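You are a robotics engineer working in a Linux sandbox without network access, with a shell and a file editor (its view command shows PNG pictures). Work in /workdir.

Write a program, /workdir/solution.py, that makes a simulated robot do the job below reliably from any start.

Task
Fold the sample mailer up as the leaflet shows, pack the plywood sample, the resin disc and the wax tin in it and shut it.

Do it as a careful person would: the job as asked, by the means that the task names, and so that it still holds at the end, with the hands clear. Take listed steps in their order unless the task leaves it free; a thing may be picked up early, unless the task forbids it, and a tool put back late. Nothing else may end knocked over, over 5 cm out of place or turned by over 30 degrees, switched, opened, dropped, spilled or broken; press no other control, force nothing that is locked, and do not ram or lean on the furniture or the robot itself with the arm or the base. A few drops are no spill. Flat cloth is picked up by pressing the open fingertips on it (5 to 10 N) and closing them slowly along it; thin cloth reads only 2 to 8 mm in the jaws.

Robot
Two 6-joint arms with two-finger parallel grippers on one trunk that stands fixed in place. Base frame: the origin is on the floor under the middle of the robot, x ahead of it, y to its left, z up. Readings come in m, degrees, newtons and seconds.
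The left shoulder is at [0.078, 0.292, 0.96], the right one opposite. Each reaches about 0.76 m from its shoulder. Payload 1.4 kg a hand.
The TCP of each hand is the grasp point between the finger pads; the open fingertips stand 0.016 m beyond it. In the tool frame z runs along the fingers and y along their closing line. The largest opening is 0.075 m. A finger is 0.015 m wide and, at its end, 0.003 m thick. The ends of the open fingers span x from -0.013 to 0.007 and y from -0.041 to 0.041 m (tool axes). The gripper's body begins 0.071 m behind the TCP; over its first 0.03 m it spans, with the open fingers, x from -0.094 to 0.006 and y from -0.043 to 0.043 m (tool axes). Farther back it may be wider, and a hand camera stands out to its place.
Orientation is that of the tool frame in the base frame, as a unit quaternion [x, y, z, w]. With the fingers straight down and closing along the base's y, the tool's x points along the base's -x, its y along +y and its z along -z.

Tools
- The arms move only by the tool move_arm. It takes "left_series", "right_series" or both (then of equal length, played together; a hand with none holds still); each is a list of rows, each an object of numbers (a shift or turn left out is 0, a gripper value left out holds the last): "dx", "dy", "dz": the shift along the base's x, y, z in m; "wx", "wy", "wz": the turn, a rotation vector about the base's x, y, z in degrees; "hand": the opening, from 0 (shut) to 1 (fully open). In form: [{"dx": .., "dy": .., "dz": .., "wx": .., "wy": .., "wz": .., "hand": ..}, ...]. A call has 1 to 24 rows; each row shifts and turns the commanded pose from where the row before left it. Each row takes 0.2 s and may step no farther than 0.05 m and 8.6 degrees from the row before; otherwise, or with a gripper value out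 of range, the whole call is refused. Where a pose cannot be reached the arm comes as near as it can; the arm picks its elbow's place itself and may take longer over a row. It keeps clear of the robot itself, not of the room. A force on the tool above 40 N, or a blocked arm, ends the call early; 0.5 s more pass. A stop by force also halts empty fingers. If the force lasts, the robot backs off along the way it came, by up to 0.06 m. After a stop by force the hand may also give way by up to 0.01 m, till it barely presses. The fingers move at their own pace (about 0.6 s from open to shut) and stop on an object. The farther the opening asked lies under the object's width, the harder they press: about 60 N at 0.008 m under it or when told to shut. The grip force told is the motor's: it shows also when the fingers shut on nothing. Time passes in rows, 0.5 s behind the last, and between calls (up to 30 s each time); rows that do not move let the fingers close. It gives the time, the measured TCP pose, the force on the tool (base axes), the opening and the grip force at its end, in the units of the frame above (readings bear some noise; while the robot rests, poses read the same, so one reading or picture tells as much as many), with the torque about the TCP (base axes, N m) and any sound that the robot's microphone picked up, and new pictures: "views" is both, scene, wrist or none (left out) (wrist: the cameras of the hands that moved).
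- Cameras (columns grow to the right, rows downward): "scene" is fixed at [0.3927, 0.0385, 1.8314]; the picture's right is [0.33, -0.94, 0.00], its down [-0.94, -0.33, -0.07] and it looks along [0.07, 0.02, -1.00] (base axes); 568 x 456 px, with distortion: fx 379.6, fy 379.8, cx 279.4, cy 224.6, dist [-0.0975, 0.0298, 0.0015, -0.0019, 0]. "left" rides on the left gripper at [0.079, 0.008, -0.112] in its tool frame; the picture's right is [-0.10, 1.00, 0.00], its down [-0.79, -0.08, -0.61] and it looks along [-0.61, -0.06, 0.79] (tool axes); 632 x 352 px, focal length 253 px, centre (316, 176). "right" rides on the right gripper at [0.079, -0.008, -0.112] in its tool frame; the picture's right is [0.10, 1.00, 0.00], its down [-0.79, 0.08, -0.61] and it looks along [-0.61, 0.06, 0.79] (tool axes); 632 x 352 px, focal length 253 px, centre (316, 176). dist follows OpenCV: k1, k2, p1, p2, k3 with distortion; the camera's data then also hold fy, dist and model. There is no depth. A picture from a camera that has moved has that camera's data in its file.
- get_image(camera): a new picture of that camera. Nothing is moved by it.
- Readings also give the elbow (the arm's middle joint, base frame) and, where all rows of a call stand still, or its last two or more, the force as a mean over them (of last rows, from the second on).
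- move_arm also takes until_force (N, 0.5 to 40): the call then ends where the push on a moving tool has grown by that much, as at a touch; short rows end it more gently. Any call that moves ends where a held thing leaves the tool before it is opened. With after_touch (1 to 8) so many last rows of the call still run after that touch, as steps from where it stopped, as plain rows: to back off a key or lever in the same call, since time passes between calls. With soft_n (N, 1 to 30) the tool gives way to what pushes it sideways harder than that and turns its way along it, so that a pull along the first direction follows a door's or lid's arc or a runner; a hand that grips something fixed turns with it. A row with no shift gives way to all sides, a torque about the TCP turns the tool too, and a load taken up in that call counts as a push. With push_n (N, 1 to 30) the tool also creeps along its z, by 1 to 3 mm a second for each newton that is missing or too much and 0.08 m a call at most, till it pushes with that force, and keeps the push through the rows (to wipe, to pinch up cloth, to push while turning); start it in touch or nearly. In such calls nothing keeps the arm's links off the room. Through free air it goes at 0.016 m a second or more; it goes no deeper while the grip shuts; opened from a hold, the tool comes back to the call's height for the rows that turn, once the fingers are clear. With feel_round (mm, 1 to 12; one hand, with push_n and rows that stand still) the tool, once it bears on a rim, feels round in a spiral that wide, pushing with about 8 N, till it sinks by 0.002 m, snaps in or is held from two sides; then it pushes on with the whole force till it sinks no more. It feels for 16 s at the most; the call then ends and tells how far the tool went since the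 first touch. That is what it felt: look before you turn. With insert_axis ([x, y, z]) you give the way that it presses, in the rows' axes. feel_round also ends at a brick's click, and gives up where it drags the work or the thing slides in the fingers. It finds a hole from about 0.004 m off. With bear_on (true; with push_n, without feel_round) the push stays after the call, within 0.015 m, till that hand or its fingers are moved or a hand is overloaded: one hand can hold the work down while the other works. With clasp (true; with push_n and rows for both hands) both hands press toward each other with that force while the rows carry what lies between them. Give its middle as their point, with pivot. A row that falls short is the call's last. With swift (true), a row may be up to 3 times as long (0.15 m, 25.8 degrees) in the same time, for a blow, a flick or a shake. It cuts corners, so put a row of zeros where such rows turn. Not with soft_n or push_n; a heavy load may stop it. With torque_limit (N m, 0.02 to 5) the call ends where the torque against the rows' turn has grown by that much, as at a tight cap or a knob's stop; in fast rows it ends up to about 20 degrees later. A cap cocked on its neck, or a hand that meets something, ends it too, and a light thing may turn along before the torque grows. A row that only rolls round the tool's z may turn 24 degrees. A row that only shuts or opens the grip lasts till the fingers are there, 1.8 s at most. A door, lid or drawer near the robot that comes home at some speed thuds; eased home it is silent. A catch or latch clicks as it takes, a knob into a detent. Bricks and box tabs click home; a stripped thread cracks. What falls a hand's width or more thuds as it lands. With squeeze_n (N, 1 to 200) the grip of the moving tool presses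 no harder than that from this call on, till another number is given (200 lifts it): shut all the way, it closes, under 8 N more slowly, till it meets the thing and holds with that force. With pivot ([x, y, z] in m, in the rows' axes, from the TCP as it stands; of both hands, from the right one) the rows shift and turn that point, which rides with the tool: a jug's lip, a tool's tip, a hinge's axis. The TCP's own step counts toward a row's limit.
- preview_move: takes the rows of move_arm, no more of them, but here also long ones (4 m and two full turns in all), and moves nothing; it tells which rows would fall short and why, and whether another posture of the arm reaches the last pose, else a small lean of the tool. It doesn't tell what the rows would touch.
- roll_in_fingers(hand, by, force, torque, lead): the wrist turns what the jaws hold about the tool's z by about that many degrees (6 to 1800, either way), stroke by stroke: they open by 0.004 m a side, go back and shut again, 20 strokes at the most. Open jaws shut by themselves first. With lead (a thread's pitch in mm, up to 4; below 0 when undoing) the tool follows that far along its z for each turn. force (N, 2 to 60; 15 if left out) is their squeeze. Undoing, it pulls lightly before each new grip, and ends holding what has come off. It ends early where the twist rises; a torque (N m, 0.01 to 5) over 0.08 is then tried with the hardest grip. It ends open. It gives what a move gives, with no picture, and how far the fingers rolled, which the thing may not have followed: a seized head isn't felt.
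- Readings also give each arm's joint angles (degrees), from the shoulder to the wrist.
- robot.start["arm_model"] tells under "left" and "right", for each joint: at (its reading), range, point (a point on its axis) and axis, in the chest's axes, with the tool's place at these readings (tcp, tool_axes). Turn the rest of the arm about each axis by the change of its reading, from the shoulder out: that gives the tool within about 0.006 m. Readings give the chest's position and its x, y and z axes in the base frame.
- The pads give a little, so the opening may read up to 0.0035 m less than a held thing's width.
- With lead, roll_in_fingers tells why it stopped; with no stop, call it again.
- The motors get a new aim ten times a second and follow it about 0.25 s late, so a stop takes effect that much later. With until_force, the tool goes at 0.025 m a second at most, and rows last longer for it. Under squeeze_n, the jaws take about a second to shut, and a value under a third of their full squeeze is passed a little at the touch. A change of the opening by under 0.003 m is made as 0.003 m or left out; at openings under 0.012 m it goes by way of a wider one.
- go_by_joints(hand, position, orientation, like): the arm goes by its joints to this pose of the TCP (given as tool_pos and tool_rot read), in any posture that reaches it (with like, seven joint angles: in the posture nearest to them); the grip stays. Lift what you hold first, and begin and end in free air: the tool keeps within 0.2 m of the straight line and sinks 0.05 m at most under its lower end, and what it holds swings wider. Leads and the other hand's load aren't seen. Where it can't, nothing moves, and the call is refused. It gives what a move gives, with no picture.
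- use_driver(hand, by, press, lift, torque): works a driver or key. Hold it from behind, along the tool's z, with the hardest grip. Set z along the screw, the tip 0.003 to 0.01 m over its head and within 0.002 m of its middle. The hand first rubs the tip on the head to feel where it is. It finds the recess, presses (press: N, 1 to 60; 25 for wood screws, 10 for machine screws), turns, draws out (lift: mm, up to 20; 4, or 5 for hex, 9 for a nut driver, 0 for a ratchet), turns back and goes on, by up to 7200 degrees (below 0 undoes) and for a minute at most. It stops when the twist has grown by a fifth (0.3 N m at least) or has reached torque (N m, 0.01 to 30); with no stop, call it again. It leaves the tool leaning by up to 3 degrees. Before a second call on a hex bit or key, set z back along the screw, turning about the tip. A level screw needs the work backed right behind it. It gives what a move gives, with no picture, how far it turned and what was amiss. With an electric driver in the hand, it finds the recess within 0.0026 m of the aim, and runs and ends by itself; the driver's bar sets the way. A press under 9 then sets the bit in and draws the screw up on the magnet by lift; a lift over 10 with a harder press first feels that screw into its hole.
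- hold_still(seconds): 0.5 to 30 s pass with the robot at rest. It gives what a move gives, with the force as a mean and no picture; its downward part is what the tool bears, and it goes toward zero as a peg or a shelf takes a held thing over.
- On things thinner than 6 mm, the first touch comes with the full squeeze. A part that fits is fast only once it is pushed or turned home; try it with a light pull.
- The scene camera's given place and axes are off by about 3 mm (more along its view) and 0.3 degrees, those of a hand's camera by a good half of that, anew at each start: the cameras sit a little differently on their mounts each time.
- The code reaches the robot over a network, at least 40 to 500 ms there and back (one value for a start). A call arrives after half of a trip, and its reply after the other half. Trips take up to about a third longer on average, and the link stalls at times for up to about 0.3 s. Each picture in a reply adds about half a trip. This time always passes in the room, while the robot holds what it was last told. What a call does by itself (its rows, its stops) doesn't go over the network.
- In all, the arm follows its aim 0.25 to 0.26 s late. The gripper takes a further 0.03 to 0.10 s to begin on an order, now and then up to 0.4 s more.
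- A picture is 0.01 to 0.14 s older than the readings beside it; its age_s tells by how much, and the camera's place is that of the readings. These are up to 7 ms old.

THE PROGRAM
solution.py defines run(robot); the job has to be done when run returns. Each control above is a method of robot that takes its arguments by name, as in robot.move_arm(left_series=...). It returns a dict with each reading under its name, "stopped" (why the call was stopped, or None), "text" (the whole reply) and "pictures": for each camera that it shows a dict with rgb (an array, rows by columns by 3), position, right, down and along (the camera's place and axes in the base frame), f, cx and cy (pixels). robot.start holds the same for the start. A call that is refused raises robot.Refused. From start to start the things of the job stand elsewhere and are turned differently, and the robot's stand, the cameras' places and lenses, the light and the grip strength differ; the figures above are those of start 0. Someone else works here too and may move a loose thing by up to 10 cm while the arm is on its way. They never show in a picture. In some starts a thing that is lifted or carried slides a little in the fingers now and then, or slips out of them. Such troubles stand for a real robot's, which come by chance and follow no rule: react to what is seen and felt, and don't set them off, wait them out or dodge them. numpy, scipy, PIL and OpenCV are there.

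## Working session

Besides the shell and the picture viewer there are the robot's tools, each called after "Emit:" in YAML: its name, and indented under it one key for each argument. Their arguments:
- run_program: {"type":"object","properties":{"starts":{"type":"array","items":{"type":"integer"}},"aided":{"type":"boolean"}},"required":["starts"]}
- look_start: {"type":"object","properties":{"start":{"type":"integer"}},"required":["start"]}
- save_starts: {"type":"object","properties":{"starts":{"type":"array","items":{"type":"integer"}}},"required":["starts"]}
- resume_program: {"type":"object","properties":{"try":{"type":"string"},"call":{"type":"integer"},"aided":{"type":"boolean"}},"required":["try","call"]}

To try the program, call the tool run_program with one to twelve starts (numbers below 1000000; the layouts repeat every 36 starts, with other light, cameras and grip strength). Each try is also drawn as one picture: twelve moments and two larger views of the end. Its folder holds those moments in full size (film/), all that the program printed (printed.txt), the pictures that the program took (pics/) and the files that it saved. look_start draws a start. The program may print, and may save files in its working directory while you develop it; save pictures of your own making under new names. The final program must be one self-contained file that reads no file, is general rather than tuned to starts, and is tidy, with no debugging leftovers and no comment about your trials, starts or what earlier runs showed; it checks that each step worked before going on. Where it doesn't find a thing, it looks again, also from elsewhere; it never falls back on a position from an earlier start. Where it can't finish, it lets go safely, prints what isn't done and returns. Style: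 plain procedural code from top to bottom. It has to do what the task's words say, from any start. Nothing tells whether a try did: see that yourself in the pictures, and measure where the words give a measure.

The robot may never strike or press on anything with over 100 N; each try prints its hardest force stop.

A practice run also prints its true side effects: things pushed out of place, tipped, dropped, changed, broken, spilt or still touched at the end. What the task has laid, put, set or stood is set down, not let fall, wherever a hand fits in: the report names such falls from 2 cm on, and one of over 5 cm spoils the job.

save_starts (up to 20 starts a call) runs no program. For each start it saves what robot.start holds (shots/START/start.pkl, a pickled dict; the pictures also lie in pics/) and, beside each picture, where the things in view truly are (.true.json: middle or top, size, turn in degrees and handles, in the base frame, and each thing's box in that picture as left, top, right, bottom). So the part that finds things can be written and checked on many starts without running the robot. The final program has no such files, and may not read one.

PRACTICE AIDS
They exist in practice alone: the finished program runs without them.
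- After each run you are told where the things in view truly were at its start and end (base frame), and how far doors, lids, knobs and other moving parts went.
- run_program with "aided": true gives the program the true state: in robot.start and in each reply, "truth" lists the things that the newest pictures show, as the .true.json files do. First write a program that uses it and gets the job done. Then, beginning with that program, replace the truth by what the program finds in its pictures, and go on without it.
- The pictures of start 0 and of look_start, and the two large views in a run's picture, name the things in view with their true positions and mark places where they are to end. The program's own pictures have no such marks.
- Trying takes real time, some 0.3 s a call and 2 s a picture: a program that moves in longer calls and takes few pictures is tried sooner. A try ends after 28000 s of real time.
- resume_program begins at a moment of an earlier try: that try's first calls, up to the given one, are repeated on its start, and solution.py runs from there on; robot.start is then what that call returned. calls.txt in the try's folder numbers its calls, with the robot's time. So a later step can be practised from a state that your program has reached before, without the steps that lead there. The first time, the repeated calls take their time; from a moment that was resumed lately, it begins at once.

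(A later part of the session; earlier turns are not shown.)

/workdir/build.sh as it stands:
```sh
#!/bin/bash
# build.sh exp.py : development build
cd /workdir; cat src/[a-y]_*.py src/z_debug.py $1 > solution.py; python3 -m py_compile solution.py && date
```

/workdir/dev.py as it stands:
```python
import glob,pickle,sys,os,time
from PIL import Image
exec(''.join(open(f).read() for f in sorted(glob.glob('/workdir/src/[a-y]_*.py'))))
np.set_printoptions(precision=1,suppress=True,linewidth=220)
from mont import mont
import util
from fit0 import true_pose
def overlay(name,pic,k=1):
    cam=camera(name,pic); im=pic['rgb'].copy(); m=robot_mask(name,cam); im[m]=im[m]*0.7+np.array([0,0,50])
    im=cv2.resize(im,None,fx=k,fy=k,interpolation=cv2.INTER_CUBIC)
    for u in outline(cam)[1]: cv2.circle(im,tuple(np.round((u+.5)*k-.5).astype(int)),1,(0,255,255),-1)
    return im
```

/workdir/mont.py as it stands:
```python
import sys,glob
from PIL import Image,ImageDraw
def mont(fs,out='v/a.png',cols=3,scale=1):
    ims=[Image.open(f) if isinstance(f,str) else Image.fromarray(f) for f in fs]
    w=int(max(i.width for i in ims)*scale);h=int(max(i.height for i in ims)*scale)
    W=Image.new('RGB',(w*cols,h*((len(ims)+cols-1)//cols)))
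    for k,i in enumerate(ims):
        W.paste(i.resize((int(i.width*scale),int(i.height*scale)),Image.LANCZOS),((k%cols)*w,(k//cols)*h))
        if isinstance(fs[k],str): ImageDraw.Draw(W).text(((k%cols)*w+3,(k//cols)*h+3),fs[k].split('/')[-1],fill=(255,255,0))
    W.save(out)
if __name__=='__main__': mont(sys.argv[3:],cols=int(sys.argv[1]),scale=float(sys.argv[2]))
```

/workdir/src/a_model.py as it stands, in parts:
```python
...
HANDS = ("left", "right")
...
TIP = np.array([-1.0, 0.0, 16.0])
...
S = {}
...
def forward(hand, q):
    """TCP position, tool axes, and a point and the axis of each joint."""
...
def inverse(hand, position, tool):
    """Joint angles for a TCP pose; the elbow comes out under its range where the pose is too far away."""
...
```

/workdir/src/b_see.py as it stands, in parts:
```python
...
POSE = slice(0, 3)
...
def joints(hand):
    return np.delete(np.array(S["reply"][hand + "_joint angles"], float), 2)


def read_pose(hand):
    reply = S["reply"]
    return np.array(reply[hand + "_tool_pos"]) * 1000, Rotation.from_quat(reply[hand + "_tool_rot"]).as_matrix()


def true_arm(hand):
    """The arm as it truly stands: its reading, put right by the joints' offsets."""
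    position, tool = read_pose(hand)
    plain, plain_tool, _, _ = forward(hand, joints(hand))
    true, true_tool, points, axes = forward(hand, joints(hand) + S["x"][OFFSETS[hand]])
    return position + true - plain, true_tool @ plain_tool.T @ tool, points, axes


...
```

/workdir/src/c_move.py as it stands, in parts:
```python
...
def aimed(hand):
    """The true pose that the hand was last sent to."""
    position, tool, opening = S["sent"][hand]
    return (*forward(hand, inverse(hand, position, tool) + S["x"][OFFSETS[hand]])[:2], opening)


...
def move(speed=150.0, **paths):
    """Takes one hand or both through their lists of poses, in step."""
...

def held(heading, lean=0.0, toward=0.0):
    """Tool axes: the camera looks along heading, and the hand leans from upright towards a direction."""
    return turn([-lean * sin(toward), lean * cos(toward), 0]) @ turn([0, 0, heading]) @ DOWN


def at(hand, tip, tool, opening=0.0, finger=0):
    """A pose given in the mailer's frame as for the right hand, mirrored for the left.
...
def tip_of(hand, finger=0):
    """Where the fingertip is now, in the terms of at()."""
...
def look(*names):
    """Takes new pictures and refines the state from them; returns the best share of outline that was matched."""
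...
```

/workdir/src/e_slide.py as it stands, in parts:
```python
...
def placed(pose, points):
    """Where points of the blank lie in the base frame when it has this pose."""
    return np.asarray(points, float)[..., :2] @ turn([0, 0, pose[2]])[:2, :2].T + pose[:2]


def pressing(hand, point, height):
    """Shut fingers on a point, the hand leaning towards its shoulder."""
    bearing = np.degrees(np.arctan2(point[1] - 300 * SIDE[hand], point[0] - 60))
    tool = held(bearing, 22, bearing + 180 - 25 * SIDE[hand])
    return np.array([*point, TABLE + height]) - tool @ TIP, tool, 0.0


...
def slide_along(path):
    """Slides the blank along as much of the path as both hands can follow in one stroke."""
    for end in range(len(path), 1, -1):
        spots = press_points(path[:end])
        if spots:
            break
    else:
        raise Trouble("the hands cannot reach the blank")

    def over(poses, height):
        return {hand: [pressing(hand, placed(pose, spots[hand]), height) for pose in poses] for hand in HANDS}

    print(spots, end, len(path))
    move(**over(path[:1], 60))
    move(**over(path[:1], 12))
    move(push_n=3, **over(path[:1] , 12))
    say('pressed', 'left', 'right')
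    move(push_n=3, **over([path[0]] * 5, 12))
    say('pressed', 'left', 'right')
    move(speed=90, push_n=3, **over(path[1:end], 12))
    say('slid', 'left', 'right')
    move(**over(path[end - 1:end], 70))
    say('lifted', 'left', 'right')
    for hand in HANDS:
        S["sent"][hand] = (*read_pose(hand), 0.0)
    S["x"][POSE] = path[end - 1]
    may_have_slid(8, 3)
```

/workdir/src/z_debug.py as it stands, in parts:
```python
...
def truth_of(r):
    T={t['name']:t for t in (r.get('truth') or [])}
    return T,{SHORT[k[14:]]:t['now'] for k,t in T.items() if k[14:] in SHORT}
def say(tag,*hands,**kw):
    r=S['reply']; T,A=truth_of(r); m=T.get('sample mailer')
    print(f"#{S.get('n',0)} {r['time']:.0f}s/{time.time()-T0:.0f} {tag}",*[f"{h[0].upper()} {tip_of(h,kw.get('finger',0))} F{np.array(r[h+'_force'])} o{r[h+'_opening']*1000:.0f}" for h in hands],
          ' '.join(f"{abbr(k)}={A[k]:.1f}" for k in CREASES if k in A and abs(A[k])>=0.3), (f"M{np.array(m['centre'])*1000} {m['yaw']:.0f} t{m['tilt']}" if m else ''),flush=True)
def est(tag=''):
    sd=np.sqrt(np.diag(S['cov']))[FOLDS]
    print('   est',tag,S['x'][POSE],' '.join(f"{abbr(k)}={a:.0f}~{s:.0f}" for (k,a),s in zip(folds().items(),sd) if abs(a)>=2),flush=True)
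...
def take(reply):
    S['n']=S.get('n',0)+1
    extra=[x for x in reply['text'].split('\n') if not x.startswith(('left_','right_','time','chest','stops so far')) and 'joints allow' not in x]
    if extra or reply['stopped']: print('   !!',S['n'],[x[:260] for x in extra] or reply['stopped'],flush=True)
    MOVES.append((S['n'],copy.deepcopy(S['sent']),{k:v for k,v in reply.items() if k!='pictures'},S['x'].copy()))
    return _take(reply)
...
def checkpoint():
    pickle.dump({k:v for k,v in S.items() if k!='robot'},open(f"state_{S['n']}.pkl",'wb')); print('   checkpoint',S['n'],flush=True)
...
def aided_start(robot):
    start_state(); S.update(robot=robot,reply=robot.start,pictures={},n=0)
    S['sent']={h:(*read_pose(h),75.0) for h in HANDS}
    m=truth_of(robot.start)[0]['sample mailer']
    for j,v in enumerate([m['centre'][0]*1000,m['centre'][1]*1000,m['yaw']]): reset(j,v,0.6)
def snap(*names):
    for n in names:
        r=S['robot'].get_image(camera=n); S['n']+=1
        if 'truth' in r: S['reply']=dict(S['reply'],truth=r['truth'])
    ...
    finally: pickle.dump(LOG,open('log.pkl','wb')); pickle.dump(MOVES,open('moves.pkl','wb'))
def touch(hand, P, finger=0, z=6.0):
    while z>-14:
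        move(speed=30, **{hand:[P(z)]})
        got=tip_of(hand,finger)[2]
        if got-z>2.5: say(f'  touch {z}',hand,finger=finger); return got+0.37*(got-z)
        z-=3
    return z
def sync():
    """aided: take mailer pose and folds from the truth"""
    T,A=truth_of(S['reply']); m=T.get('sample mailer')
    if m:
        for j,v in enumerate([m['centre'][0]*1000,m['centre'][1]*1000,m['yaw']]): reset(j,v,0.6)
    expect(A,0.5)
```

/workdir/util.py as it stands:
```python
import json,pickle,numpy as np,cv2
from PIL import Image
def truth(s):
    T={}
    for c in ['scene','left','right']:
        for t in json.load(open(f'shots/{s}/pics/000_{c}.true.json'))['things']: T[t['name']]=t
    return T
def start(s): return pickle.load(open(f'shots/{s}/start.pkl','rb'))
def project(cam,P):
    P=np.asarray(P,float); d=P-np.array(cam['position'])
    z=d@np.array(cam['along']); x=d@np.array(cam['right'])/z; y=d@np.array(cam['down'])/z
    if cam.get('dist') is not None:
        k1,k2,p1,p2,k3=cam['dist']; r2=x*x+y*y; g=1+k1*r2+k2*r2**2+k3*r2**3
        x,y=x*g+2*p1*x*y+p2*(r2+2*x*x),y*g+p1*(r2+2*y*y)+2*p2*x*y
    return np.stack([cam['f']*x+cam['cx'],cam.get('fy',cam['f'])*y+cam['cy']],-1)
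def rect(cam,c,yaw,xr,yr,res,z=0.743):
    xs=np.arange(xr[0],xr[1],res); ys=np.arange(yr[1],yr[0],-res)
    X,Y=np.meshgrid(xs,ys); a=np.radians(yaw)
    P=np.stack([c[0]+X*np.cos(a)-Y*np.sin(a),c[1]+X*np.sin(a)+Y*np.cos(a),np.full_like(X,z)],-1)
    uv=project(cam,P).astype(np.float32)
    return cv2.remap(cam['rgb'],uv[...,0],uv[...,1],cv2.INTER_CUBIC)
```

Emit:
run_program:
  starts: [15]
  aided: true

```text
start 15: the program ran to its end; ended at 62 s after 62 calls; force stops 0; side effects: none; picture: runs/012_start15/film.png
truly, at the start (base frame, m): sample mailer middle [0.393, 0.075, 0.741], turned -89.0 degrees; plywood sample middle [0.452, -0.227, 0.749], turned -45.0 degrees; sample mailer inside top [0.397, 0.075, 0.743], turned -89.0 degrees; resin disc middle [0.531, -0.104, 0.748], turned 92.0 degrees; wax tin middle [0.273, 0.337, 0.749], turned 83.0 degrees; sample mailer right front ear middle [0.32, -0.041, 0.741], turned to -0.0 degrees (shut 90.0, open 0.0); sample mailer left front ear middle [0.318, 0.189, 0.741], turned to -0.0 degrees (shut 90.0, open 0.0); sample mailer left outer wall middle [0.392, 0.202, 0.741], turned to -0.0 degrees (shut 90.0, open 0.0); sample mailer right outer wall middle [0.394, -0.053, 0.741], turned to -0.0 degrees (shut 90.0, open 0.0); sample mailer right wall top middle [0.395, -0.085, 0.741], turned to -0.0 degrees (shut 90.0, open 0.0); sample mailer left wall top middle [0.392, 0.235, 0.741], turned to -0.0 degrees (shut 90.0, open 0.0); sample mailer right inner wall middle [0.395, -0.116, 0.741], turned to -0.0 degrees (shut 90.0, open 0.0); sample mailer front wall middle [0.318, 0.074, 0.741], turned to 0.0 degrees (shut 90.0, open 0.0); sample mailer left inner wall middle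 [0.391, 0.266, 0.741], turned to -0.0 degrees (shut 90.0, open 0.0); sample mailer left back ear middle [0.466, 0.191, 0.741], turned to 0.0 degrees (shut 90.0, open 0.0); sample mailer back wall middle [0.469, 0.076, 0.741], turned to -0.0 degrees (shut 90.0, open 0.0)
truly, at the end (base frame, m): sample mailer middle [0.397, 0.076, 0.742], turned -90.0 degrees; plywood sample middle [0.452, -0.227, 0.749], turned -45.0 degrees; resin disc middle [0.531, -0.104, 0.748], turned 92.0 degrees; wax tin middle [0.273, 0.337, 0.749], turned 83.0 degrees; sample mailer left outer wall middle [0.396, 0.203, 0.742], turned to 0.0 degrees (shut 90.0, open 0.0); sample mailer right outer wall middle [0.398, -0.052, 0.742], turned to -0.0 degrees (shut 90.0, open 0.0); sample mailer left wall top middle [0.396, 0.236, 0.742], turned to 0.8 degrees (shut 90.0, open 0.0); sample mailer right wall top middle [0.398, -0.084, 0.742], turned to 0.6 degrees (shut 90.0, open 0.0); sample mailer right inner wall middle [0.398, -0.116, 0.742], turned to -0.0 degrees (shut 90.0, open 0.0); sample mailer left inner wall middle [0.395, 0.267, 0.742], turned to -0.0 degrees (shut 90.0, open 0.0); sample mailer left back ear middle [0.47, 0.191, 0.742], turned to 0.0 degrees (shut 90.0, open 0.0); sample mailer right back ear middle [0.471, -0.039, 0.742], turned to 0.0 degrees (shut 90.0, open 0.0); sample mailer left front ear middle [0.322, 0.19, 0.742], turned to 0.0 degrees (shut 90.0, open 0.0); sample mailer right front ear middle [0.324, -0.04, 0.742], turned to 0.0 degrees (shut 90.0, open 0.0); sample mailer left lid wing middle [0.545, 0.185, 0.742], turned to 0.0 degrees (shut 90.0, open 0.0); sample mailer right lid wing middle [0.547, -0.031, 0.742], turned to 0.0 degrees (shut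 90.0, open 0.0)
truly, parts that move: sample mailer right front ear turns from 90 (shut) to 0 (open) degrees: -0 at the start, -0 to -0 on the way, 0 at the end; sample mailer left front ear turns from 90 (shut) to 0 (open) degrees: -0 at the start, -0 to -0 on the way, 0 at the end; sample mailer left outer wall turns from 90 (shut) to 0 (open) degrees: -0 at the start, -0.1 to -0 on the way, 0 at the end; sample mailer right outer wall turns from 90 (shut) to 0 (open) degrees: -0 at the start, -0.1 to -0 on the way, -0 at the end; sample mailer right wall top turns from 90 (shut) to 0 (open) degrees: -0 at the start, -0 to 0.6 on the way, 0.6 at the end; sample mailer left wall top turns from 90 (shut) to 0 (open) degrees: -0 at the start, -0 to 0.8 on the way, 0.8 at the end; sample mailer right inner wall turns from 90 (shut) to 0 (open) degrees: -0 at the start, -0 to -0 on the way, -0 at the end; sample mailer front wall turns from 90 (shut) to 0 (open) degrees: 0 at the start, 0 to 0 on the way, 0 at the end
.] -89 t0
#43 42s/63 (0, 0, -1) L [128.1 -21.1   3.3] F[-0.9  2.6  9.1] o0 R [130.5 -20.5   1. ] F[0.2 0.3 2.5] o0 LT=0.8 RT=0.6 M[393.  75. 741.] -89 t0
#44 42s/65 (4, 0, -1) L [130.2 -20.3   3.9] F[ 3.  -0.1  5.5] o0 R [132.  -20.5   1.4] F[1.1 1.2 0.3] o0 LT=0.8 RT=0.6 M[393.  75. 742.] -89 t0
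#45 44s/67 (-4, 0, -1) L [127.2 -21.4   3.1] F[ 1.8  7.6 13.1] o0 R [129.  -22.    0.6] F[-0.3 -4.2  3.7] o0 LT=0.8 RT=0.6 M[393.  75. 741.] -89 t0
#46 44s/68 (0, 4, -1) L [128.2 -21.    3.3] F[-2.2  2.4 11.2] o0 R [131.1 -20.1   0.9] F[-4.6 -1.2  1.9] o0 LT=0.8 RT=0.6 M[393.  75. 741.] -89 t0
#47 46s/70 (0, -4, -1) L [128.1 -21.3   3.5] F[ 4.4  3.6 10.2] o0 R [128.6 -20.2   0.7] F[ 4.1 -0.9  2.3] o0 LT=0.8 RT=0.6 M[393.  75. 741.] -89 t0
#48 47s/71 (0, 0, 25) L [128.6 -19.8  26. ] F[ 2.9  0.1 -2.9] o0 R [129.6 -21.3  25. ] F[-0.2  0.4 -1.5] o0 LT=0.8 RT=0.6 M[393.  75. 742.] -89 t0
#52 52s/77 (0, 0, 10) L [129.   20.9   9.7] F[-3.1  0.7  2. ] o0 R [130.5  18.4  11.5] F[-0.1 -0.4  2. ] o0 LT=0.8 RT=0.6 M[393.  75. 742.] -89 t0
#53 53s/78 (0, 0, 7) L [129.7  19.6   6.4] F[0.3 0.  2. ] o0 R [131.4  18.6   9.2] F[-0.5  0.1  1.4] o0 LT=0.8 RT=0.6 M[393.  75. 742.] -89 t0
#54 54s/79 (0, 0, 5) L [129.8  19.4   5.5] F[-1.7  0.3  6.1] o0 R [131.3  19.3   6.1] F[-2.6 -2.6  1. ] o0 LT=0.8 RT=0.6 M[393.  75. 742.] -89 t0
#55 54s/80 (0, 0, 3) L [130.3  19.7   5.1] F[-4.4  0.2  7.6] o0 R [131.6  18.    4. ] F[-0.4  0.4  0.5] o0 LT=0.8 RT=0.6 M[393.  75. 741.] -89 t0
#56 55s/81 (0, 0, 1) L [131.1  20.2   4.1] F[-7.  -1.1 15.5] o0 R [131.6  17.9   2.1] F[-3.7 -3.6  4.9] o0 LT=0.8 RT=0.6 M[393.  75. 741.] -89 t0
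#57 56s/83 (0, 0, -1) L [131.1  20.1   3.6] F[-11.9  -1.1  19.3] o0 R [132.   18.4   1.7] F[-2.8 -2.7  2.8] o0 LT=0.8 RT=0.6 M[393.  75. 741.] -89 t0
#58 57s/85 (4, 0, -1) L [132.5  21.9   3.5] F[-10.4  -5.7  22.2] o0 R [132.3  20.    2. ] F[-0.5  4.5  2.8] o0 LT=0.8 RT=0.6 M[395.  75. 741.] -90 t0
#59 58s/86 (-4, 0, -1) L [130.5  21.8   3.8] F[-9.2  0.8 17.1] o0 R [129.7  18.7   1.9] F[-3.6 -2.6  4.6] o0 LT=0.8 RT=0.6 M[395.  75. 741.] -90 t0
#60 59s/88 (0, 4, -1) L [132.1  25.4   3.7] F[-8.6 -4.9 18.9] o0 R [130.8  22.4   2.5] F[1.5 3.6 0.2] o0 LT=0.8 RT=0.6 M[397.  76. 741.] -90 t0
#61 60s/89 (0, -4, -1) L [130.9  24.6   4.5] F[ 1.  -0.4  8.2] o0 R [129.   20.3   2.4] F[2.3 2.1 0.7] o0 LT=0.8 RT=0.6 M[397.  76. 741.] -90 t0
#62 62s/91 (0, 0, 25) L [130.8  20.5  23.6] F[-0.8 -0.3 -1.6] o0 R [131.8  18.1  25.8] F[-0.2  0.6 -2. ] o0 LT=0.8 RT=0.6 M[397.  76. 742.] -90 t0
```

```bash
cd /workdir && cat > k1.py <<'E'
exec(open('dev.py').read())
M=pickle.load(open('runs/012_start15/moves.pkl','rb'))
np.set_printoptions(precision=2)
D=[];T=[]
for n,sent,r,x in M:
    S['reply']=r
    for h in HANDS:
        q=joints(h); p,t=read_pose(h); qr=inverse(h,p,t); qc=inverse(h,sent[h][0],sent[h][1]); _,_,pts,ax=forward(h,qr)
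        F=np.array(r[h+'_force']); Mo=np.array(r[h+'_moment'])
        tau=np.array([ax[j]@(np.cross((p-pts[j])/1000,F)+Mo) for j in range(6)])
        D.append(qr-qc);T.append(tau)
D=np.array(D);T=np.array(T)
for j in range(6):
    for k in (0,1):
        a,b=np.polyfit(np.radians(D[k::2,j]),T[k::2,j],1); res=T[k::2,j]-a*np.radians(D[k::2,j])-b
        print(j+1,k,'k',round(a,1),'b',round(b,3),'res',res.std().round(3),'tau sd',T[k::2,j].std().round(3),'d sd',D[k::2,j].std().round(2))
print(np.c_[D,T][0::2][:26])
E
python3 k1.py
```

```text
1 0 k 219.7 b -0.275 res 0.496 tau sd 0.872 d sd 0.19
1 1 k 157.1 b -0.01 res 0.445 tau sd 0.533 d sd 0.11
2 0 k 286.8 b -0.827 res 1.357 tau sd 2.174 d sd 0.34
2 1 k 98.8 b -0.224 res 1.446 tau sd 1.511 d sd 0.25
3 0 k 70.8 b -0.864 res 1.224 tau sd 1.276 d sd 0.29
3 1 k 66.3 b -0.83 res 1.098 tau sd 1.174 d sd 0.36
4 0 k 17.9 b -0.019 res 0.454 tau sd 0.496 d sd 0.64
4 1 k 36.3 b 0.192 res 0.64 tau sd 0.707 d sd 0.47
5 0 k 14.7 b 0.013 res 0.163 tau sd 0.241 d sd 0.69
5 1 k 5.4 b -0.016 res 0.198 tau sd 0.199 d sd 0.25
6 0 k 11.2 b -0.001 res 0.069 tau sd 0.083 d sd 0.24
6 1 k 7.1 b -0.004 res 0.066 tau sd 0.072 d sd 0.22
[[-0.12 -0.13 -0.28  0.25 -0.32  0.05  0.19 -0.32 -0.24  0.01 -0.09  0.1 ]
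 [-0.11  0.17 -0.07  0.02  0.06  0.05  0.05 -0.18 -0.3  -0.11 -0.01  0.01]
 [ 0.04 -0.24  0.3  -0.23 -0.05 -0.13 -0.34  0.33  1.75  1.34  0.12  0.04]
 [-0.02 -0.08 -0.09  0.09 -0.26 -0.18 -0.09 -0.71 -0.42  0.04  0.07 -0.07]
 [-0.01 -0.13  0.21 -0.04 -0.25 -0.17 -0.4   0.33  1.21  0.91  0.21 -0.05]
 [ 0.04 -0.24  0.39 -0.23 -0.26 -0.16 -0.2  -0.28  0.13  0.26  0.13 -0.05]
 [ 0.03 -0.33  0.25  0.11 -0.13 -0.12  0.15 -1.35 -0.55  0.24 -0.04 -0.03]
 [ 0.03 -0.53  0.2   0.36 -0.13 -0.12  0.12 -3.63 -2.72 -0.41  0.12 -0.08]
 [ 0.05 -0.78  0.17  0.64 -0.13 -0.1   0.25 -3.27 -1.24  0.63 -0.    0.06]
 [ 0.29 -0.62 -0.21  0.85 -0.14  0.35  1.27 -3.89 -2.85 -0.38 -0.37  0.07]
 [ 0.03 -0.66  0.1   1.01  0.7  -0.28 -0.19 -3.36 -1.91  0.15  0.28 -0.05]
 [ 0.27 -0.79  0.39  1.09  0.37  0.33  0.37 -3.33 -1.13  0.73  0.06  0.08]
 [ 0.08 -0.58 -0.31  0.44  0.3  -0.08  0.42 -3.98 -3.08 -0.51 -0.   -0.02]
 [-0.03 -0.1   0.54 -0.44  0.32  0.02  0.05  1.02  0.56 -0.08 -0.07  0.01]
 [ 0.11  0.19 -0.01 -0.16  0.21  0.2  -0.03 -0.65 -0.85 -0.32 -0.08  0.02]
 [ 0.06  0.16 -0.18 -0.09  0.09  0.23  0.18 -0.53 -0.09  0.2  -0.14  0.08]
 [ 0.05  0.27 -0.24 -0.04  0.15  0.18  0.04 -0.95 -0.12  0.33 -0.14  0.1 ]
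 [ 0.16 -0.14 -0.14  0.13  0.1   0.33 -0.57 -3.05 -2.5  -0.67  0.12 -0.18]
 [ 0.19 -0.36 -0.18  0.47  0.17  0.34 -0.43 -3.24 -0.5   0.89 -0.05  0.11]
 [ 0.05 -0.58 -0.26  0.83 -0.09  0.36 -0.47 -4.96 -1.66  0.65 -0.1   0.09]
 [-0.13 -0.88 -0.2   1.06 -0.43  0.29 -0.9  -6.64 -3.35  0.08 -0.13  0.08]
 [ 0.05 -0.75 -0.27  0.78 -1.08  0.55 -0.29 -6.09 -3.31 -0.06 -0.41  0.08]
 [-0.3  -0.85 -0.42  1.52  0.27  0.27 -1.43 -6.62 -2.68  0.55  0.14  0.08]
 [-0.07 -0.76 -0.4   1.96 -0.49  0.67 -0.19 -5.61 -1.81  0.84 -0.35  0.22]
 [-0.35 -0.7  -0.58  0.65 -0.59  0.46 -1.42 -5.83 -3.42 -0.27  0.1   0.04]
 [ 0.24  0.07  0.26 -0.44 -0.25  0.5   0.04  0.61  0.3  -0.05 -0.02 -0.  ]]
```

```bash
cd /workdir && cat > k1.py <<'E'
exec(open('dev.py').read())
M=pickle.load(open('runs/012_start15/moves.pkl','rb'))
np.set_printoptions(precision=2)
D=[];T=[];Z=[]
for n,sent,r,x in M:
    S['reply']=r; S['x']=x
    for h in HANDS:
        q=joints(h); p,t=read_pose(h); qr=inverse(h,p,t); qc=inverse(h,sent[h][0],sent[h][1]); _,_,pts,ax=forward(h,qr)
        F=np.array(r[h+'_force']); tip=p+t@TIP
        tau=np.array([ax[j]@(np.cross((tip-pts[j])/1000,F)) for j in range(6)])
        D.append(qr-qc);T.append(tau); Z.append([*F,*(tip-sent[h][0]-sent[h][1]@TIP)])
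D=np.array(D);T=np.array(T);Z=np.array(Z)
for j in range(6):
    a,b=np.polyfit(T[:,j],np.radians(D[:,j]),1); a2,b2=np.polyfit(np.radians(D[:,j]),T[:,j],1)
    print(j+1,'k between',round(a2),round(1/a),'corr',np.corrcoef(T[:,j],D[:,j])[0,1].round(2))
free=np.linalg.norm(Z[:,:3],axis=1)<4
print('free sd',D[free].std(0),Z[free].std(0),Z[free].mean(0))
E
python3 k1.py; cut -c1-130 runs/012_start15/printed.txt | head -33
```

```text
1 k between 193 376 corr 0.72
2 k between 170 794 corr 0.46
3 k between 72 469 corr 0.39
4 k between 21 186 corr 0.33
5 k between 18 52 corr 0.59
6 k between 6 49 corr 0.36
free sd [0.1  0.33 0.4  0.35 0.2  0.2 ] [1.61 1.1  1.44 1.04 0.87 1.26] [-0.17  0.08  0.74 -0.55 -0.22  0.59]
#10 9s/14 (0, 0, 10) L [129.3   0.3  10.7] F[0.4 0.3 2.1] o0 R [129.9  -1.3  11.9] F[ 0.1 -0.3  1.5] o0  M[393.  75. 741.] -89 t0
#11 10s/14 (0, 0, 7) L [129.7  -1.    7.1] F[-2.7  2.2  1.2] o0 R [129.5  -1.1   8.3] F[ 1.  -0.8  0.6] o0  M[393.  75. 741.] -89 
#12 11s/15 (0, 0, 5) L [129.4  -1.1   5.1] F[-0.6  0.9  1.4] o0 R [129.9  -1.2   6.2] F[-1.5 -1.2  1.1] o0  M[393.  75. 741.] -89 
#13 12s/17 (0, 0, 3) L [129.8  -1.1   4.3] F[-0.4 -0.2  4.4] o0 R [129.1   0.3   4.2] F[ 1.   1.5 -0.8] o0  M[393.  75. 741.] -89 
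#14 13s/19 (0, 0, 1) L [129.8  -1.1   3.6] F[ 3.  -1.2  9.3] o0 R [128.5  -0.1   3. ] F[-3.  -2.5  3.6] o0  M[393.  75. 741.] -89 
#15 14s/21 (0, 0, -1) L [129.8  -1.2   3.3] F[-1.3 -0.4 10.7] o0 R [129.    0.    2.7] F[2.6 2.9 6. ] o0  M[393.  75. 741.] -89 t0
#16 14s/22 (4, 0, -1) L [131.7  -0.8   3.5] F[ 1.9 -4.4 10.1] o0 R [130.    0.1   2.6] F[-3.3 -2.4  7.5] o0 LT=0.3 M[393.  75. 741
#17 16s/24 (-4, 0, -1) L [129.1  -1.6   3.4] F[1.2 0.2 9.8] o0 R [127.3  -1.1   2.6] F[-2.6 -2.8  7.8] o0 LT=0.3 M[393.  75. 741.]
#18 16s/26 (0, 4, -1) L [131.   -0.6   3.4] F[-1.9 -0.6 11. ] o0 R [129.6   0.8   2.5] F[-2.9  0.1  7.7] o0 LT=0.3 M[393.  75. 741
#19 17s/28 (0, -4, -1) L [129.5  -1.4   3.5] F[ 3.3 -2.3 10.1] o0 R [127.5  -1.3   2.5] F[ 4.4  2.9 10.1] o0 LT=0.3 RT=0.3 M[393. 
#20 19s/31 (0, 0, 25) L [131.7  -1.   23.8] F[-0.2 -0.1 -3.1] o0 R [130.6  -0.5  22.6] F[ 3.9  3.5 -2.2] o0 LT=0.3 RT=0.3 M[393.  
#24 23s/37 (0, 0, 10) L [129.7   1.    9.7] F[-0.7 -0.4  2.3] o0 R [128.9   0.2  10.1] F[-0.9 -0.1  3. ] o0 LT=0.3 RT=0.3 M[393.  
#25 24s/38 (0, 0, 7) L [130.    0.9   6.2] F[-1.3  0.2  4. ] o0 R [130.1  -0.7   7.9] F[-0.1 -1.1  1. ] o0 LT=0.3 RT=0.3 M[393.  7
#26 24s/39 (0, 0, 5) L [129.2   0.6   6.2] F[2.6 1.2 8.1] o0 R [129.8  -0.6   4.9] F[-2.9 -1.3  0.7] o0 LT=0.3 RT=0.3 M[393.  75. 
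#27 25s/41 (0, 0, 3) L [129.3   0.2   5.4] F[-4.   2.6 12.9] o0 R [130.   -0.3   4.5] F[ 1.7 -0.3  2.6] o0 LT=0.3 RT=0.3 M[393.  7
#28 26s/42 (0, 0, 1) L [129.3   0.1   4.9] F[-3.6  2.5 17.8] o0 R [130.1  -0.5   3.7] F[-1.7  0.   6.8] o0 LT=0.6 RT=0.3 M[393.  7
#29 27s/43 (0, 0, -1) L [129.4  -0.1   4.6] F[-1.   2.9 21.8] o0 R [130.1  -0.6   3.2] F[-1.1 -2.3 11.2] o0 LT=0.8 RT=0.3 M[393.  
#30 28s/46 (4, 0, -1) L [130.1   0.2   4.6] F[-0.4  0.9 19.7] o0 R [131.1  -0.    3.5] F[-1.2 -0.3 10.2] o0 LT=0.8 RT=0.4 M[393.  
#31 29s/47 (-4, 0, -1) L [128.6   0.2   4.6] F[-2.8  5.2 22.9] o0 R [128.8  -1.3   3.1] F[-2.5 -5.2 13.4] o0 LT=0.8 RT=0.5 M[393. 
#32 30s/49 (0, 4, -1) L [129.4   0.6   4.5] F[-4.3  1.6 20.2] o0 R [129.4  -0.6   3. ] F[-4.6 -2.6 12.2] o0 LT=0.8 RT=0.5 M[393.  
#33 31s/51 (0, -4, -1) L [129.3   0.    5. ] F[ 0.9  3.9 18.4] o0 R [129.   -1.6   3.2] F[ 2.3 -2.7 13.7] o0 LT=0.8 RT=0.6 M[393. 
#34 32s/53 (0, 0, 25) L [127.9  -1.2  24. ] F[ 0.2 -0.2 -2.1] o0 R [130.   -0.9  24. ] F[-1.  -1.2 -0.7] o0 LT=0.8 RT=0.6 M[393.  
#38 37s/58 (0, 0, 10) L [128.7 -20.   10.5] F[0.6 1.2 2.2] o0 R [129.8 -22.   10.8] F[-0.8  0.8  2.7] o0 LT=0.8 RT=0.6 M[393.  75.
#39 38s/59 (0, 0, 7) L [129.5 -20.8   7.7] F[-2.7  0.1  1.5] o0 R [129.6 -21.6   8. ] F[-1.3  0.1  0.9] o0 LT=0.8 RT=0.6 M[393.  7
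#40 39s/61 (0, 0, 5) L [129.2 -20.1   5.7] F[-0.5  0.7  1.2] o0 R [130.5 -20.9   6.3] F[-2.6 -0.7  0.6] o0 LT=0.8 RT=0.6 M[393.  7
#41 40s/61 (0, 0, 3) L [129.6 -20.3   4.3] F[ 1.  -0.6  2.5] o0 R [130.5 -20.5   4.8] F[-2.4 -1.3  2.5] o0 LT=0.8 RT=0.6 M[393.  7
#42 41s/62 (0, 0, 1) L [128.8 -20.8   4.1] F[1.4 0.  5.5] o0 R [130.4 -20.2   2.7] F[-2.5 -1.2  1.1] o0 LT=0.8 RT=0.6 M[393.  75. 
#43 42s/63 (0, 0, -1) L [128.1 -21.1   3.3] F[-0.9  2.6  9.1] o0 R [130.5 -20.5   1. ] F[0.2 0.3 2.5] o0 LT=0.8 RT=0.6 M[393.  75.
#44 42s/65 (4, 0, -1) L [130.2 -20.3   3.9] F[ 3.  -0.1  5.5] o0 R [132.  -20.5   1.4] F[1.1 1.2 0.3] o0 LT=0.8 RT=0.6 M[393.  75.
#45 44s/67 (-4, 0, -1) L [127.2 -21.4   3.1] F[ 1.8  7.6 13.1] o0 R [129.  -22.    0.6] F[-0.3 -4.2  3.7] o0 LT=0.8 RT=0.6 M[393. 
#46 44s/68 (0, 4, -1) L [128.2 -21.    3.3] F[-2.2  2.4 11.2] o0 R [131.1 -20.1   0.9] F[-4.6 -1.2  1.9] o0 LT=0.8 RT=0.6 M[393.  
#47 46s/70 (0, -4, -1) L [128.1 -21.3   3.5] F[ 4.4  3.6 10.2] o0 R [128.6 -20.2   0.7] F[ 4.1 -0.9  2.3] o0 LT=0.8 RT=0.6 M[393. 
#48 47s/71 (0, 0, 25) L [128.6 -19.8  26. ] F[ 2.9  0.1 -2.9] o0 R [129.6 -21.3  25. ] F[-0.2  0.4 -1.5] o0 LT=0.8 RT=0.6 M[393.  
```

```bash
cd /workdir
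python3 - <<'E'
p='src/z_debug.py'; s=open(p).read()
s=s[:s.index('def touch(')]+s[s.index('def sync('):]
open(p,'w').write(s)
p='src/c_move.py'; s=open(p).read()
s=s.replace('''def held(''','''def shifted(pose, shift):
    return pose[0] + shift, pose[1], pose[2]


def touch_down(hand, depth=22.0):
    """Lowers the hand till it bears on something; returns how far that is below where it was."""
    top = aimed(hand)
    for _ in range(3):
        move(speed=15, until_force=8, **{hand: [shifted(top, [0, 0, -depth])]})
        if S["reply"][hand + "_force"][2] > 4 or not S["reply"]["stopped"]:
            break
    return top[0][2] - true_arm(hand)[0][2]


def held(''')
open(p,'w').write(s)
p='src/e_slide.py'; s=open(p).read()
a=s.index('    def over('); b=s.index('    S["x"][POSE] = path[end - 1]')
s=s[:a]+'''    def over(poses, height):
        return {hand: [pressing(hand, placed(pose, spots[hand]), height[hand]) for pose in poses] for hand in HANDS}

    print(spots, end, len(path))
    move(**over(path[:1], dict.fromkeys(HANDS, 60)))
    move(**over(path[:1], dict.fromkeys(HANDS, 15)))
    level = {hand: 15 - touch_down(hand) - 2 for hand in HANDS}
    say(f'touched {level}', 'left', 'right')
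    move(speed=30, **over(path[:1], level))
    say('pressed', 'left', 'right')
    for k in range(1, end, 2):
        move(speed=90, **over(path[k:k + 2], level), **S['opt'])
        say(f'slid {path[k + 1]}', 'left', 'right')
    move(**over(path[end - 1:end], dict.fromkeys(HANDS, 60)))
    for hand in HANDS:
        S["sent"][hand] = (*read_pose(hand), 0.0)
'''+s[b:]
open(p,'w').write(s)
E
cat > exp.py <<'E'
def experiment(robot):
    aided_start(robot); S['edge']=190
    both=lambda *a,**k:{h:[at(h,*a,**k)] for h in HANDS}
    move(**both((150,0,120),held(100),0)); look('left','right')
    move(**both((140,0,50),held(180,10,0),0)); look('left','right')
    for goal,opt in (([370,40,0.],{}),([370,40,-80.],{'push_n':8}),([370,20,0.],{})):
        p=S['x'][POSE].copy(); S['opt']=opt
        slide_along(np.linspace(p,goal,9)); snap('scene'); say('end'); sync(); look('left','right'); est()
    checkpoint()
E
./build.sh exp.py
```

```text
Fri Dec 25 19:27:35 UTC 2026
```

Emit:
run_program:
  starts: [15]
  aided: true

```text
start 15: the program ran to its end; ended at 66 s after 55 calls; force stops 3, the hardest at 42 N; side effects: none; picture: runs/013_start15/film.png
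truly, at the start (base frame, m): sample mailer middle [0.393, 0.075, 0.741], turned -89.0 degrees; plywood sample middle [0.452, -0.227, 0.749], turned -45.0 degrees; sample mailer inside top [0.397, 0.075, 0.743], turned -89.0 degrees; resin disc middle [0.531, -0.104, 0.748], turned 92.0 degrees; wax tin middle [0.273, 0.337, 0.749], turned 83.0 degrees; sample mailer right front ear middle [0.32, -0.041, 0.741], turned to -0.0 degrees (shut 90.0, open 0.0); sample mailer left front ear middle [0.318, 0.189, 0.741], turned to -0.0 degrees (shut 90.0, open 0.0); sample mailer left outer wall middle [0.392, 0.202, 0.741], turned to -0.0 degrees (shut 90.0, open 0.0); sample mailer right outer wall middle [0.394, -0.053, 0.741], turned to -0.0 degrees (shut 90.0, open 0.0); sample mailer right wall top middle [0.395, -0.085, 0.741], turned to -0.0 degrees (shut 90.0, open 0.0); sample mailer left wall top middle [0.392, 0.235, 0.741], turned to -0.0 degrees (shut 90.0, open 0.0); sample mailer right inner wall middle [0.395, -0.116, 0.741], turned to -0.0 degrees (shut 90.0, open 0.0); sample mailer front wall middle [0.318, 0.074, 0.741], turned to 0.0 degrees (shut 90.0, open 0.0); sample mailer left inner wall middle [0.391, 0.266, 0.741], turned to -0.0 degrees (shut 90.0, open 0.0); sample mailer left back ear middle [0.466, 0.191, 0.741], turned to 0.0 degrees (shut 90.0, open 0.0); sample mailer back wall middle [0.469, 0.076, 0.741], turned to -0.0 degrees (shut 90.0, open 0.0)
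truly, at the end (base frame, m): sample mailer middle [0.379, 0.042, 0.742], turned -37.0 degrees; plywood sample middle [0.452, -0.227, 0.749], turned -45.0 degrees; sample mailer inside top [0.381, 0.045, 0.743], turned -37.0 degrees; resin disc middle [0.588, -0.082, 0.748], turned 55.0 degrees; sample mailer right outer wall middle [0.48, -0.035, 0.742], turned to -0.0 degrees (shut 90.0, open 0.0); sample mailer left front ear middle [0.242, 0.053, 0.742], turned to 0.4 degrees (shut 90.0, open 0.0); sample mailer right back ear middle [0.515, 0.031, 0.742], turned to 0.2 degrees (shut 90.0, open 0.0); sample mailer right wall top middle [0.506, -0.055, 0.742], turned to 0.8 degrees (shut 90.0, open 0.0); sample mailer right inner wall middle [0.531, -0.074, 0.742], turned to 0.2 degrees (shut 90.0, open 0.0); sample mailer front wall middle [0.333, -0.018, 0.742], turned to 0.3 degrees (shut 90.0, open 0.0); sample mailer right front ear middle [0.425, -0.086, 0.742], turned to 0.2 degrees (shut 90.0, open 0.0); sample mailer left outer wall middle [0.277, 0.12, 0.742], turned to 0.1 degrees (shut 90.0, open 0.0); sample mailer right lid wing middle [0.555, 0.095, 0.742], turned to 0.1 degrees (shut 90.0, open 0.0); sample mailer left wall top middle [0.252, 0.139, 0.742], turned to 1.1 degrees (shut 90.0, open 0.0); sample mailer back wall middle [0.425, 0.102, 0.742], turned to -0.0 degrees (shut 90.0, open 0.0); sample mailer left inner wall middle [0.227, 0.158, 0.742], turned to 0.0 degrees (shut 90.0, open 0.0)
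truly, parts that move: sample mailer right front ear turns from 90 (shut) to 0 (open) degrees: -0 at the start, -0 to 0.2 on the way, 0.2 at the end; sample mailer left front ear turns from 90 (shut) to 0 (open) degrees: -0 at the start, -0.1 to 0.4 on the way, 0.4 at the end; sample mailer left outer wall turns from 90 (shut) to 0 (open) degrees: -0 at the start, -0.1 to 0.3 on the way, 0.1 at the end; sample mailer right outer wall turns from 90 (shut) to 0 (open) degrees: -0 at the start, -0 to -0 on the way, -0 at the end; sample mailer right wall top turns from 90 (shut) to 0 (open) degrees: -0 at the start, -0 to 1.1 on the way, 0.8 at the end; sample mailer left wall top turns from 90 (shut) to 0 (open) degrees: -0 at the start, -0 to 1.3 on the way, 1.1 at the end; sample mailer right inner wall turns from 90 (shut) to 0 (open) degrees: -0 at the start, -0 to 0.2 on the way, 0.2 at the end; sample mailer front wall turns from 90 (shut) to 0 (open) degrees: 0 at the start, 0 to 0.3 on the way, 0.3 at the end
was asked; the commanded pose now lies on the row's line, as far along as the tool got"]
   !! 42 ["stopped in row 2 (left hand): the force on the tool changed by as much as was asked; the commanded pose now lies on the row's line, as far along as the tool got"]
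   !! 43 ["stopped in row 2 (left hand): the force on the tool changed by as much as was asked; the commanded pose now lies on the row's line, as far along as the tool got"]
   !! 44 ["stopped in row 8 (right hand): the force on the tool changed by as much as was asked; the commanded pose now lies on the row's line, as far along as the tool got"]
   !! 45 ["stopped in row 2 (right hand): the force on the tool changed by as much as was asked; the commanded pose now lies on the row's line, as far along as the tool got"]
   !! 46 ["stopped in row 2 (right hand): the force on the tool changed by as much as was asked; the commanded pose now lies on the row's line, as far along as the tool got"]
#46 57s/74 touched {'left': np.float64(4.111770764692324), 'right': np.float64(-0.5892356246403097)} L [131.6 -13.5   5.9] F[-0.5  0.4  1.4] o0 R [128.9 -18.3   1.4] F[2.3 0.9 1.4] o0 LT=0.8 RT=0.7 M[368.  53. 741.] -63 t0
#47 58s/75 pressed L [131.3 -14.3   5.3] F[-4.   2.6 10. ] o0 R [130.  -17.9   0.9] F[0.9 0.7 4.8] o0 LT=0.8 RT=0.7 M[368.  53. 741.] -63 t0
#48 59s/77 slid [368.4  45.6 -46.3] L [124.3 -23.5   4.8] F[ 3.1 10.5 18.7] o0 R [134.   -7.3   0.4] F[-6.7 -3.8  8.3] o0 LT=1.2 RT=0.7 M[371.  52. 742.] -60 t0
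#49 61s/80 slid [369.   37.  -30.9] L [106.8 -49.    4.6] F[ 3.7 14.1 25.5] o0 R [136.6  22.2   0.1] F[-6.5 -6.1  9.8] o0 front=0.3 LFE=0.4 LBE=0.3 LT=1.3 RT=0.9 M[376.  47. 742.] -51 t0
   !! 50 ['stopped in row 3 (left hand): the force on the tool passed its limit at 40 N (the readings are from after the stop); the commanded pose is now the measured one']
#50 62s/81 slid [369.5  28.5 -15.4] L [106.7 -48.    5.9] F[1.3 0.1 4. ] o0 R [137.6  25.6   1.2] F[3.3 1.8 1.9] o0 front=0.3 LFE=0.4 LBE=0.3 LT=1.3 RT=0.9 M[378.  47. 741.] -50 t0
   !! 51 ['stopped in row 7 (left hand): the force on the tool passed its limit at 42 N (the readings are from after the stop); the commanded pose is now the measured one']
#51 64s/86 slid [370.  20.   0.] L [ 87.  -73.5   5.2] F[ 0.6 -1.6  8.8] o0 R [126.5  59.4   1.9] F[4.9 2.2 1.4] o0 front=0.3 LFE=0.4 LBE=0.3 LT=1.1 RT=0.8 M[379.  43. 741.] -38 t0
#53 65s/89 end front=0.3 LFE=0.4 LT=1.1 RT=0.8 M[379.  42. 742.] -37 t0
   est  [378.3  41.3 -35.7] 
   checkpoint 55
```

```bash
cd /workdir && cut -c1-200 runs/013_start15/printed.txt | head -16
```

```text
{'left': (-130, -15), 'right': (130, -15)} 9 9
   !! 9 ["stopped in row 5 (left hand): the force on the tool changed by as much as was asked; the commanded pose now lies on the row's line, as far along as the tool got"]
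   !! 10 ["stopped in row 3 (left hand): the force on the tool changed by as much as was asked; the commanded pose now lies on the row's line, as far along as the tool got"]
   !! 11 ["stopped in row 2 (left hand): the force on the tool changed by as much as was asked; the commanded pose now lies on the row's line, as far along as the tool got"]
   !! 12 ["stopped in row 7 (right hand): the force on the tool changed by as much as was asked; the commanded pose now lies on the row's line, as far along as the tool got"]
   !! 13 ["stopped in row 3 (right hand): the force on the tool changed by as much as was asked; the commanded pose now lies on the row's line, as far along as the tool got"]
   !! 14 ["stopped in row 2 (right hand): the force on the tool changed by as much as was asked; the commanded pose now lies on the row's line, as far along as the tool got"]
#14 18s/21 touched {'left': np.float64(5.133068532023685), 'right': np.float64(2.4197702002933283)} L [128.3 -14.4   7.1] F[-1.   1.2  0.7] o0 R [128.5 -16.9   4.4] F[-0.8 -1.7  2.1] o0 LT=0.6 RT=0.3 
#15 19s/22 pressed L [128.9 -14.6   6.6] F[-1.9  0.7  3.9] o0 R [129.8 -16.1   3.2] F[-5.1 -3.8  8.9] o0 LT=0.6 RT=0.3 M[393.  75. 741.] -89 t0
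#16 20s/24 slid [387.5  66.3 -66.1] L [105.5 -58.9   7.8] F[3.6 1.  0. ] o0 R [135.   21.3   4.3] F[-4.9 -1.3  1.4] o0 LT=0.5 RT=0.4 M[395.  73. 742.] -80 t0
#17 22s/27 slid [381.7  57.5 -44.1] L [ 72.4 -92.9   7.6] F[ 2.2  5.5 11.8] o0 R [129.   51.    3.3] F[-6.4 -5.2  8.2] o0 LT=0.5 RT=0.5 M[394.  70. 741.] -70 t0
#18 24s/31 slid [375.8  48.8 -22. ] L [  39.3 -115.8    6.8] F[ 4.9 11.2 23. ] o0 R [110.7  78.7   3.3] F[-6.2 -8.  10.5] o0 LO=0.3 LT=0.5 RT=0.3 M[393.  70. 741.] -58 t0
   !! 19 ['stopped in row 3 (left hand): the force on the tool passed its limit at 40 N (the readings are from after the stop); the commanded pose is now the measured one']
#19 25s/34 slid [370.  40.   0.] L [  38.2 -115.4    7.6] F[0.  6.6 8. ] o0 R [107.   84.5   5.1] F[4.5 3.7 1.3] o0 LT=0.4 RT=0.4 M[394.  73. 741.] -55 t0
#21 26s/37 end LT=0.4 RT=0.4 M[393.  72. 742.] -54 t0
   est  [392.3  71.3 -52.7] 
```

```bash
cd /workdir && python3 - <<'E'
p='src/c_move.py'; s=open(p).read()
a=s.index('    for _ in range(3):\n        move(speed=15, until'); b=s.index('    return top[0][2]')
s=s[:a]+'    move(speed=15, until_force=8, **{hand: [shifted(top, [0, 0, -depth])]})\n'+s[b:]
open(p,'w').write(s)
p='src/z_debug.py'; s=open(p).read()
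s=s.replace("    if extra or reply['stopped']:","    if any('as much as was asked' in x for x in extra): pass\n    elif extra or reply['stopped']:")
open(p,'w').write(s)
E
cat > exp.py <<'E'
def experiment(robot):
    aided_start(robot); S['edge']=190
    both=lambda *a,**k:{h:[at(h,*a,**k)] for h in HANDS}
    move(**both((150,0,120),held(100),0)); look('left','right')
    move(**both((140,0,50),held(180,10,0),0)); look('left','right')
    move(right=[at('right',(230,0,120),held(130),0)])
    sg=1
    for T,op,over,speed in ((held(180),40,2,40),(held(180),40,5,40),(held(180),0,3,40),(held(180,20,0),30,3,40),(held(180,15,180),30,3,40),(held(180,20,270),0,3,40),(held(180,20,0),0,3,40),(held(180,4,270),20,3,40),(held(180),40,3,10),(held(180),40,3,150)):
        P=lambda u,z:at('left',(u,20,z),T,op)
        move(left=[P(-sg*20,30),P(-sg*20,15)]); z=15-touch_down('left')-over
        move(left=[P(-sg*20,z)],speed=30); a=tip_of('left'); m0=np.array(truth_of(S['reply'])[0]['sample mailer']['centre'])*1000
        move(left=[P(sg*20,z)],speed=speed); b=tip_of('left'); m1=np.array(truth_of(S['reply'])[0]['sample mailer']['centre'])*1000
        say(f'z {z+over:.1f} op {op} hand {b-a} blank {m1-m0}','left')
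        move(left=[P(sg*20,30)]); sync(); sg=-sg
E
./build.sh exp.py
```

```text
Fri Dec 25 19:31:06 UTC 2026
```

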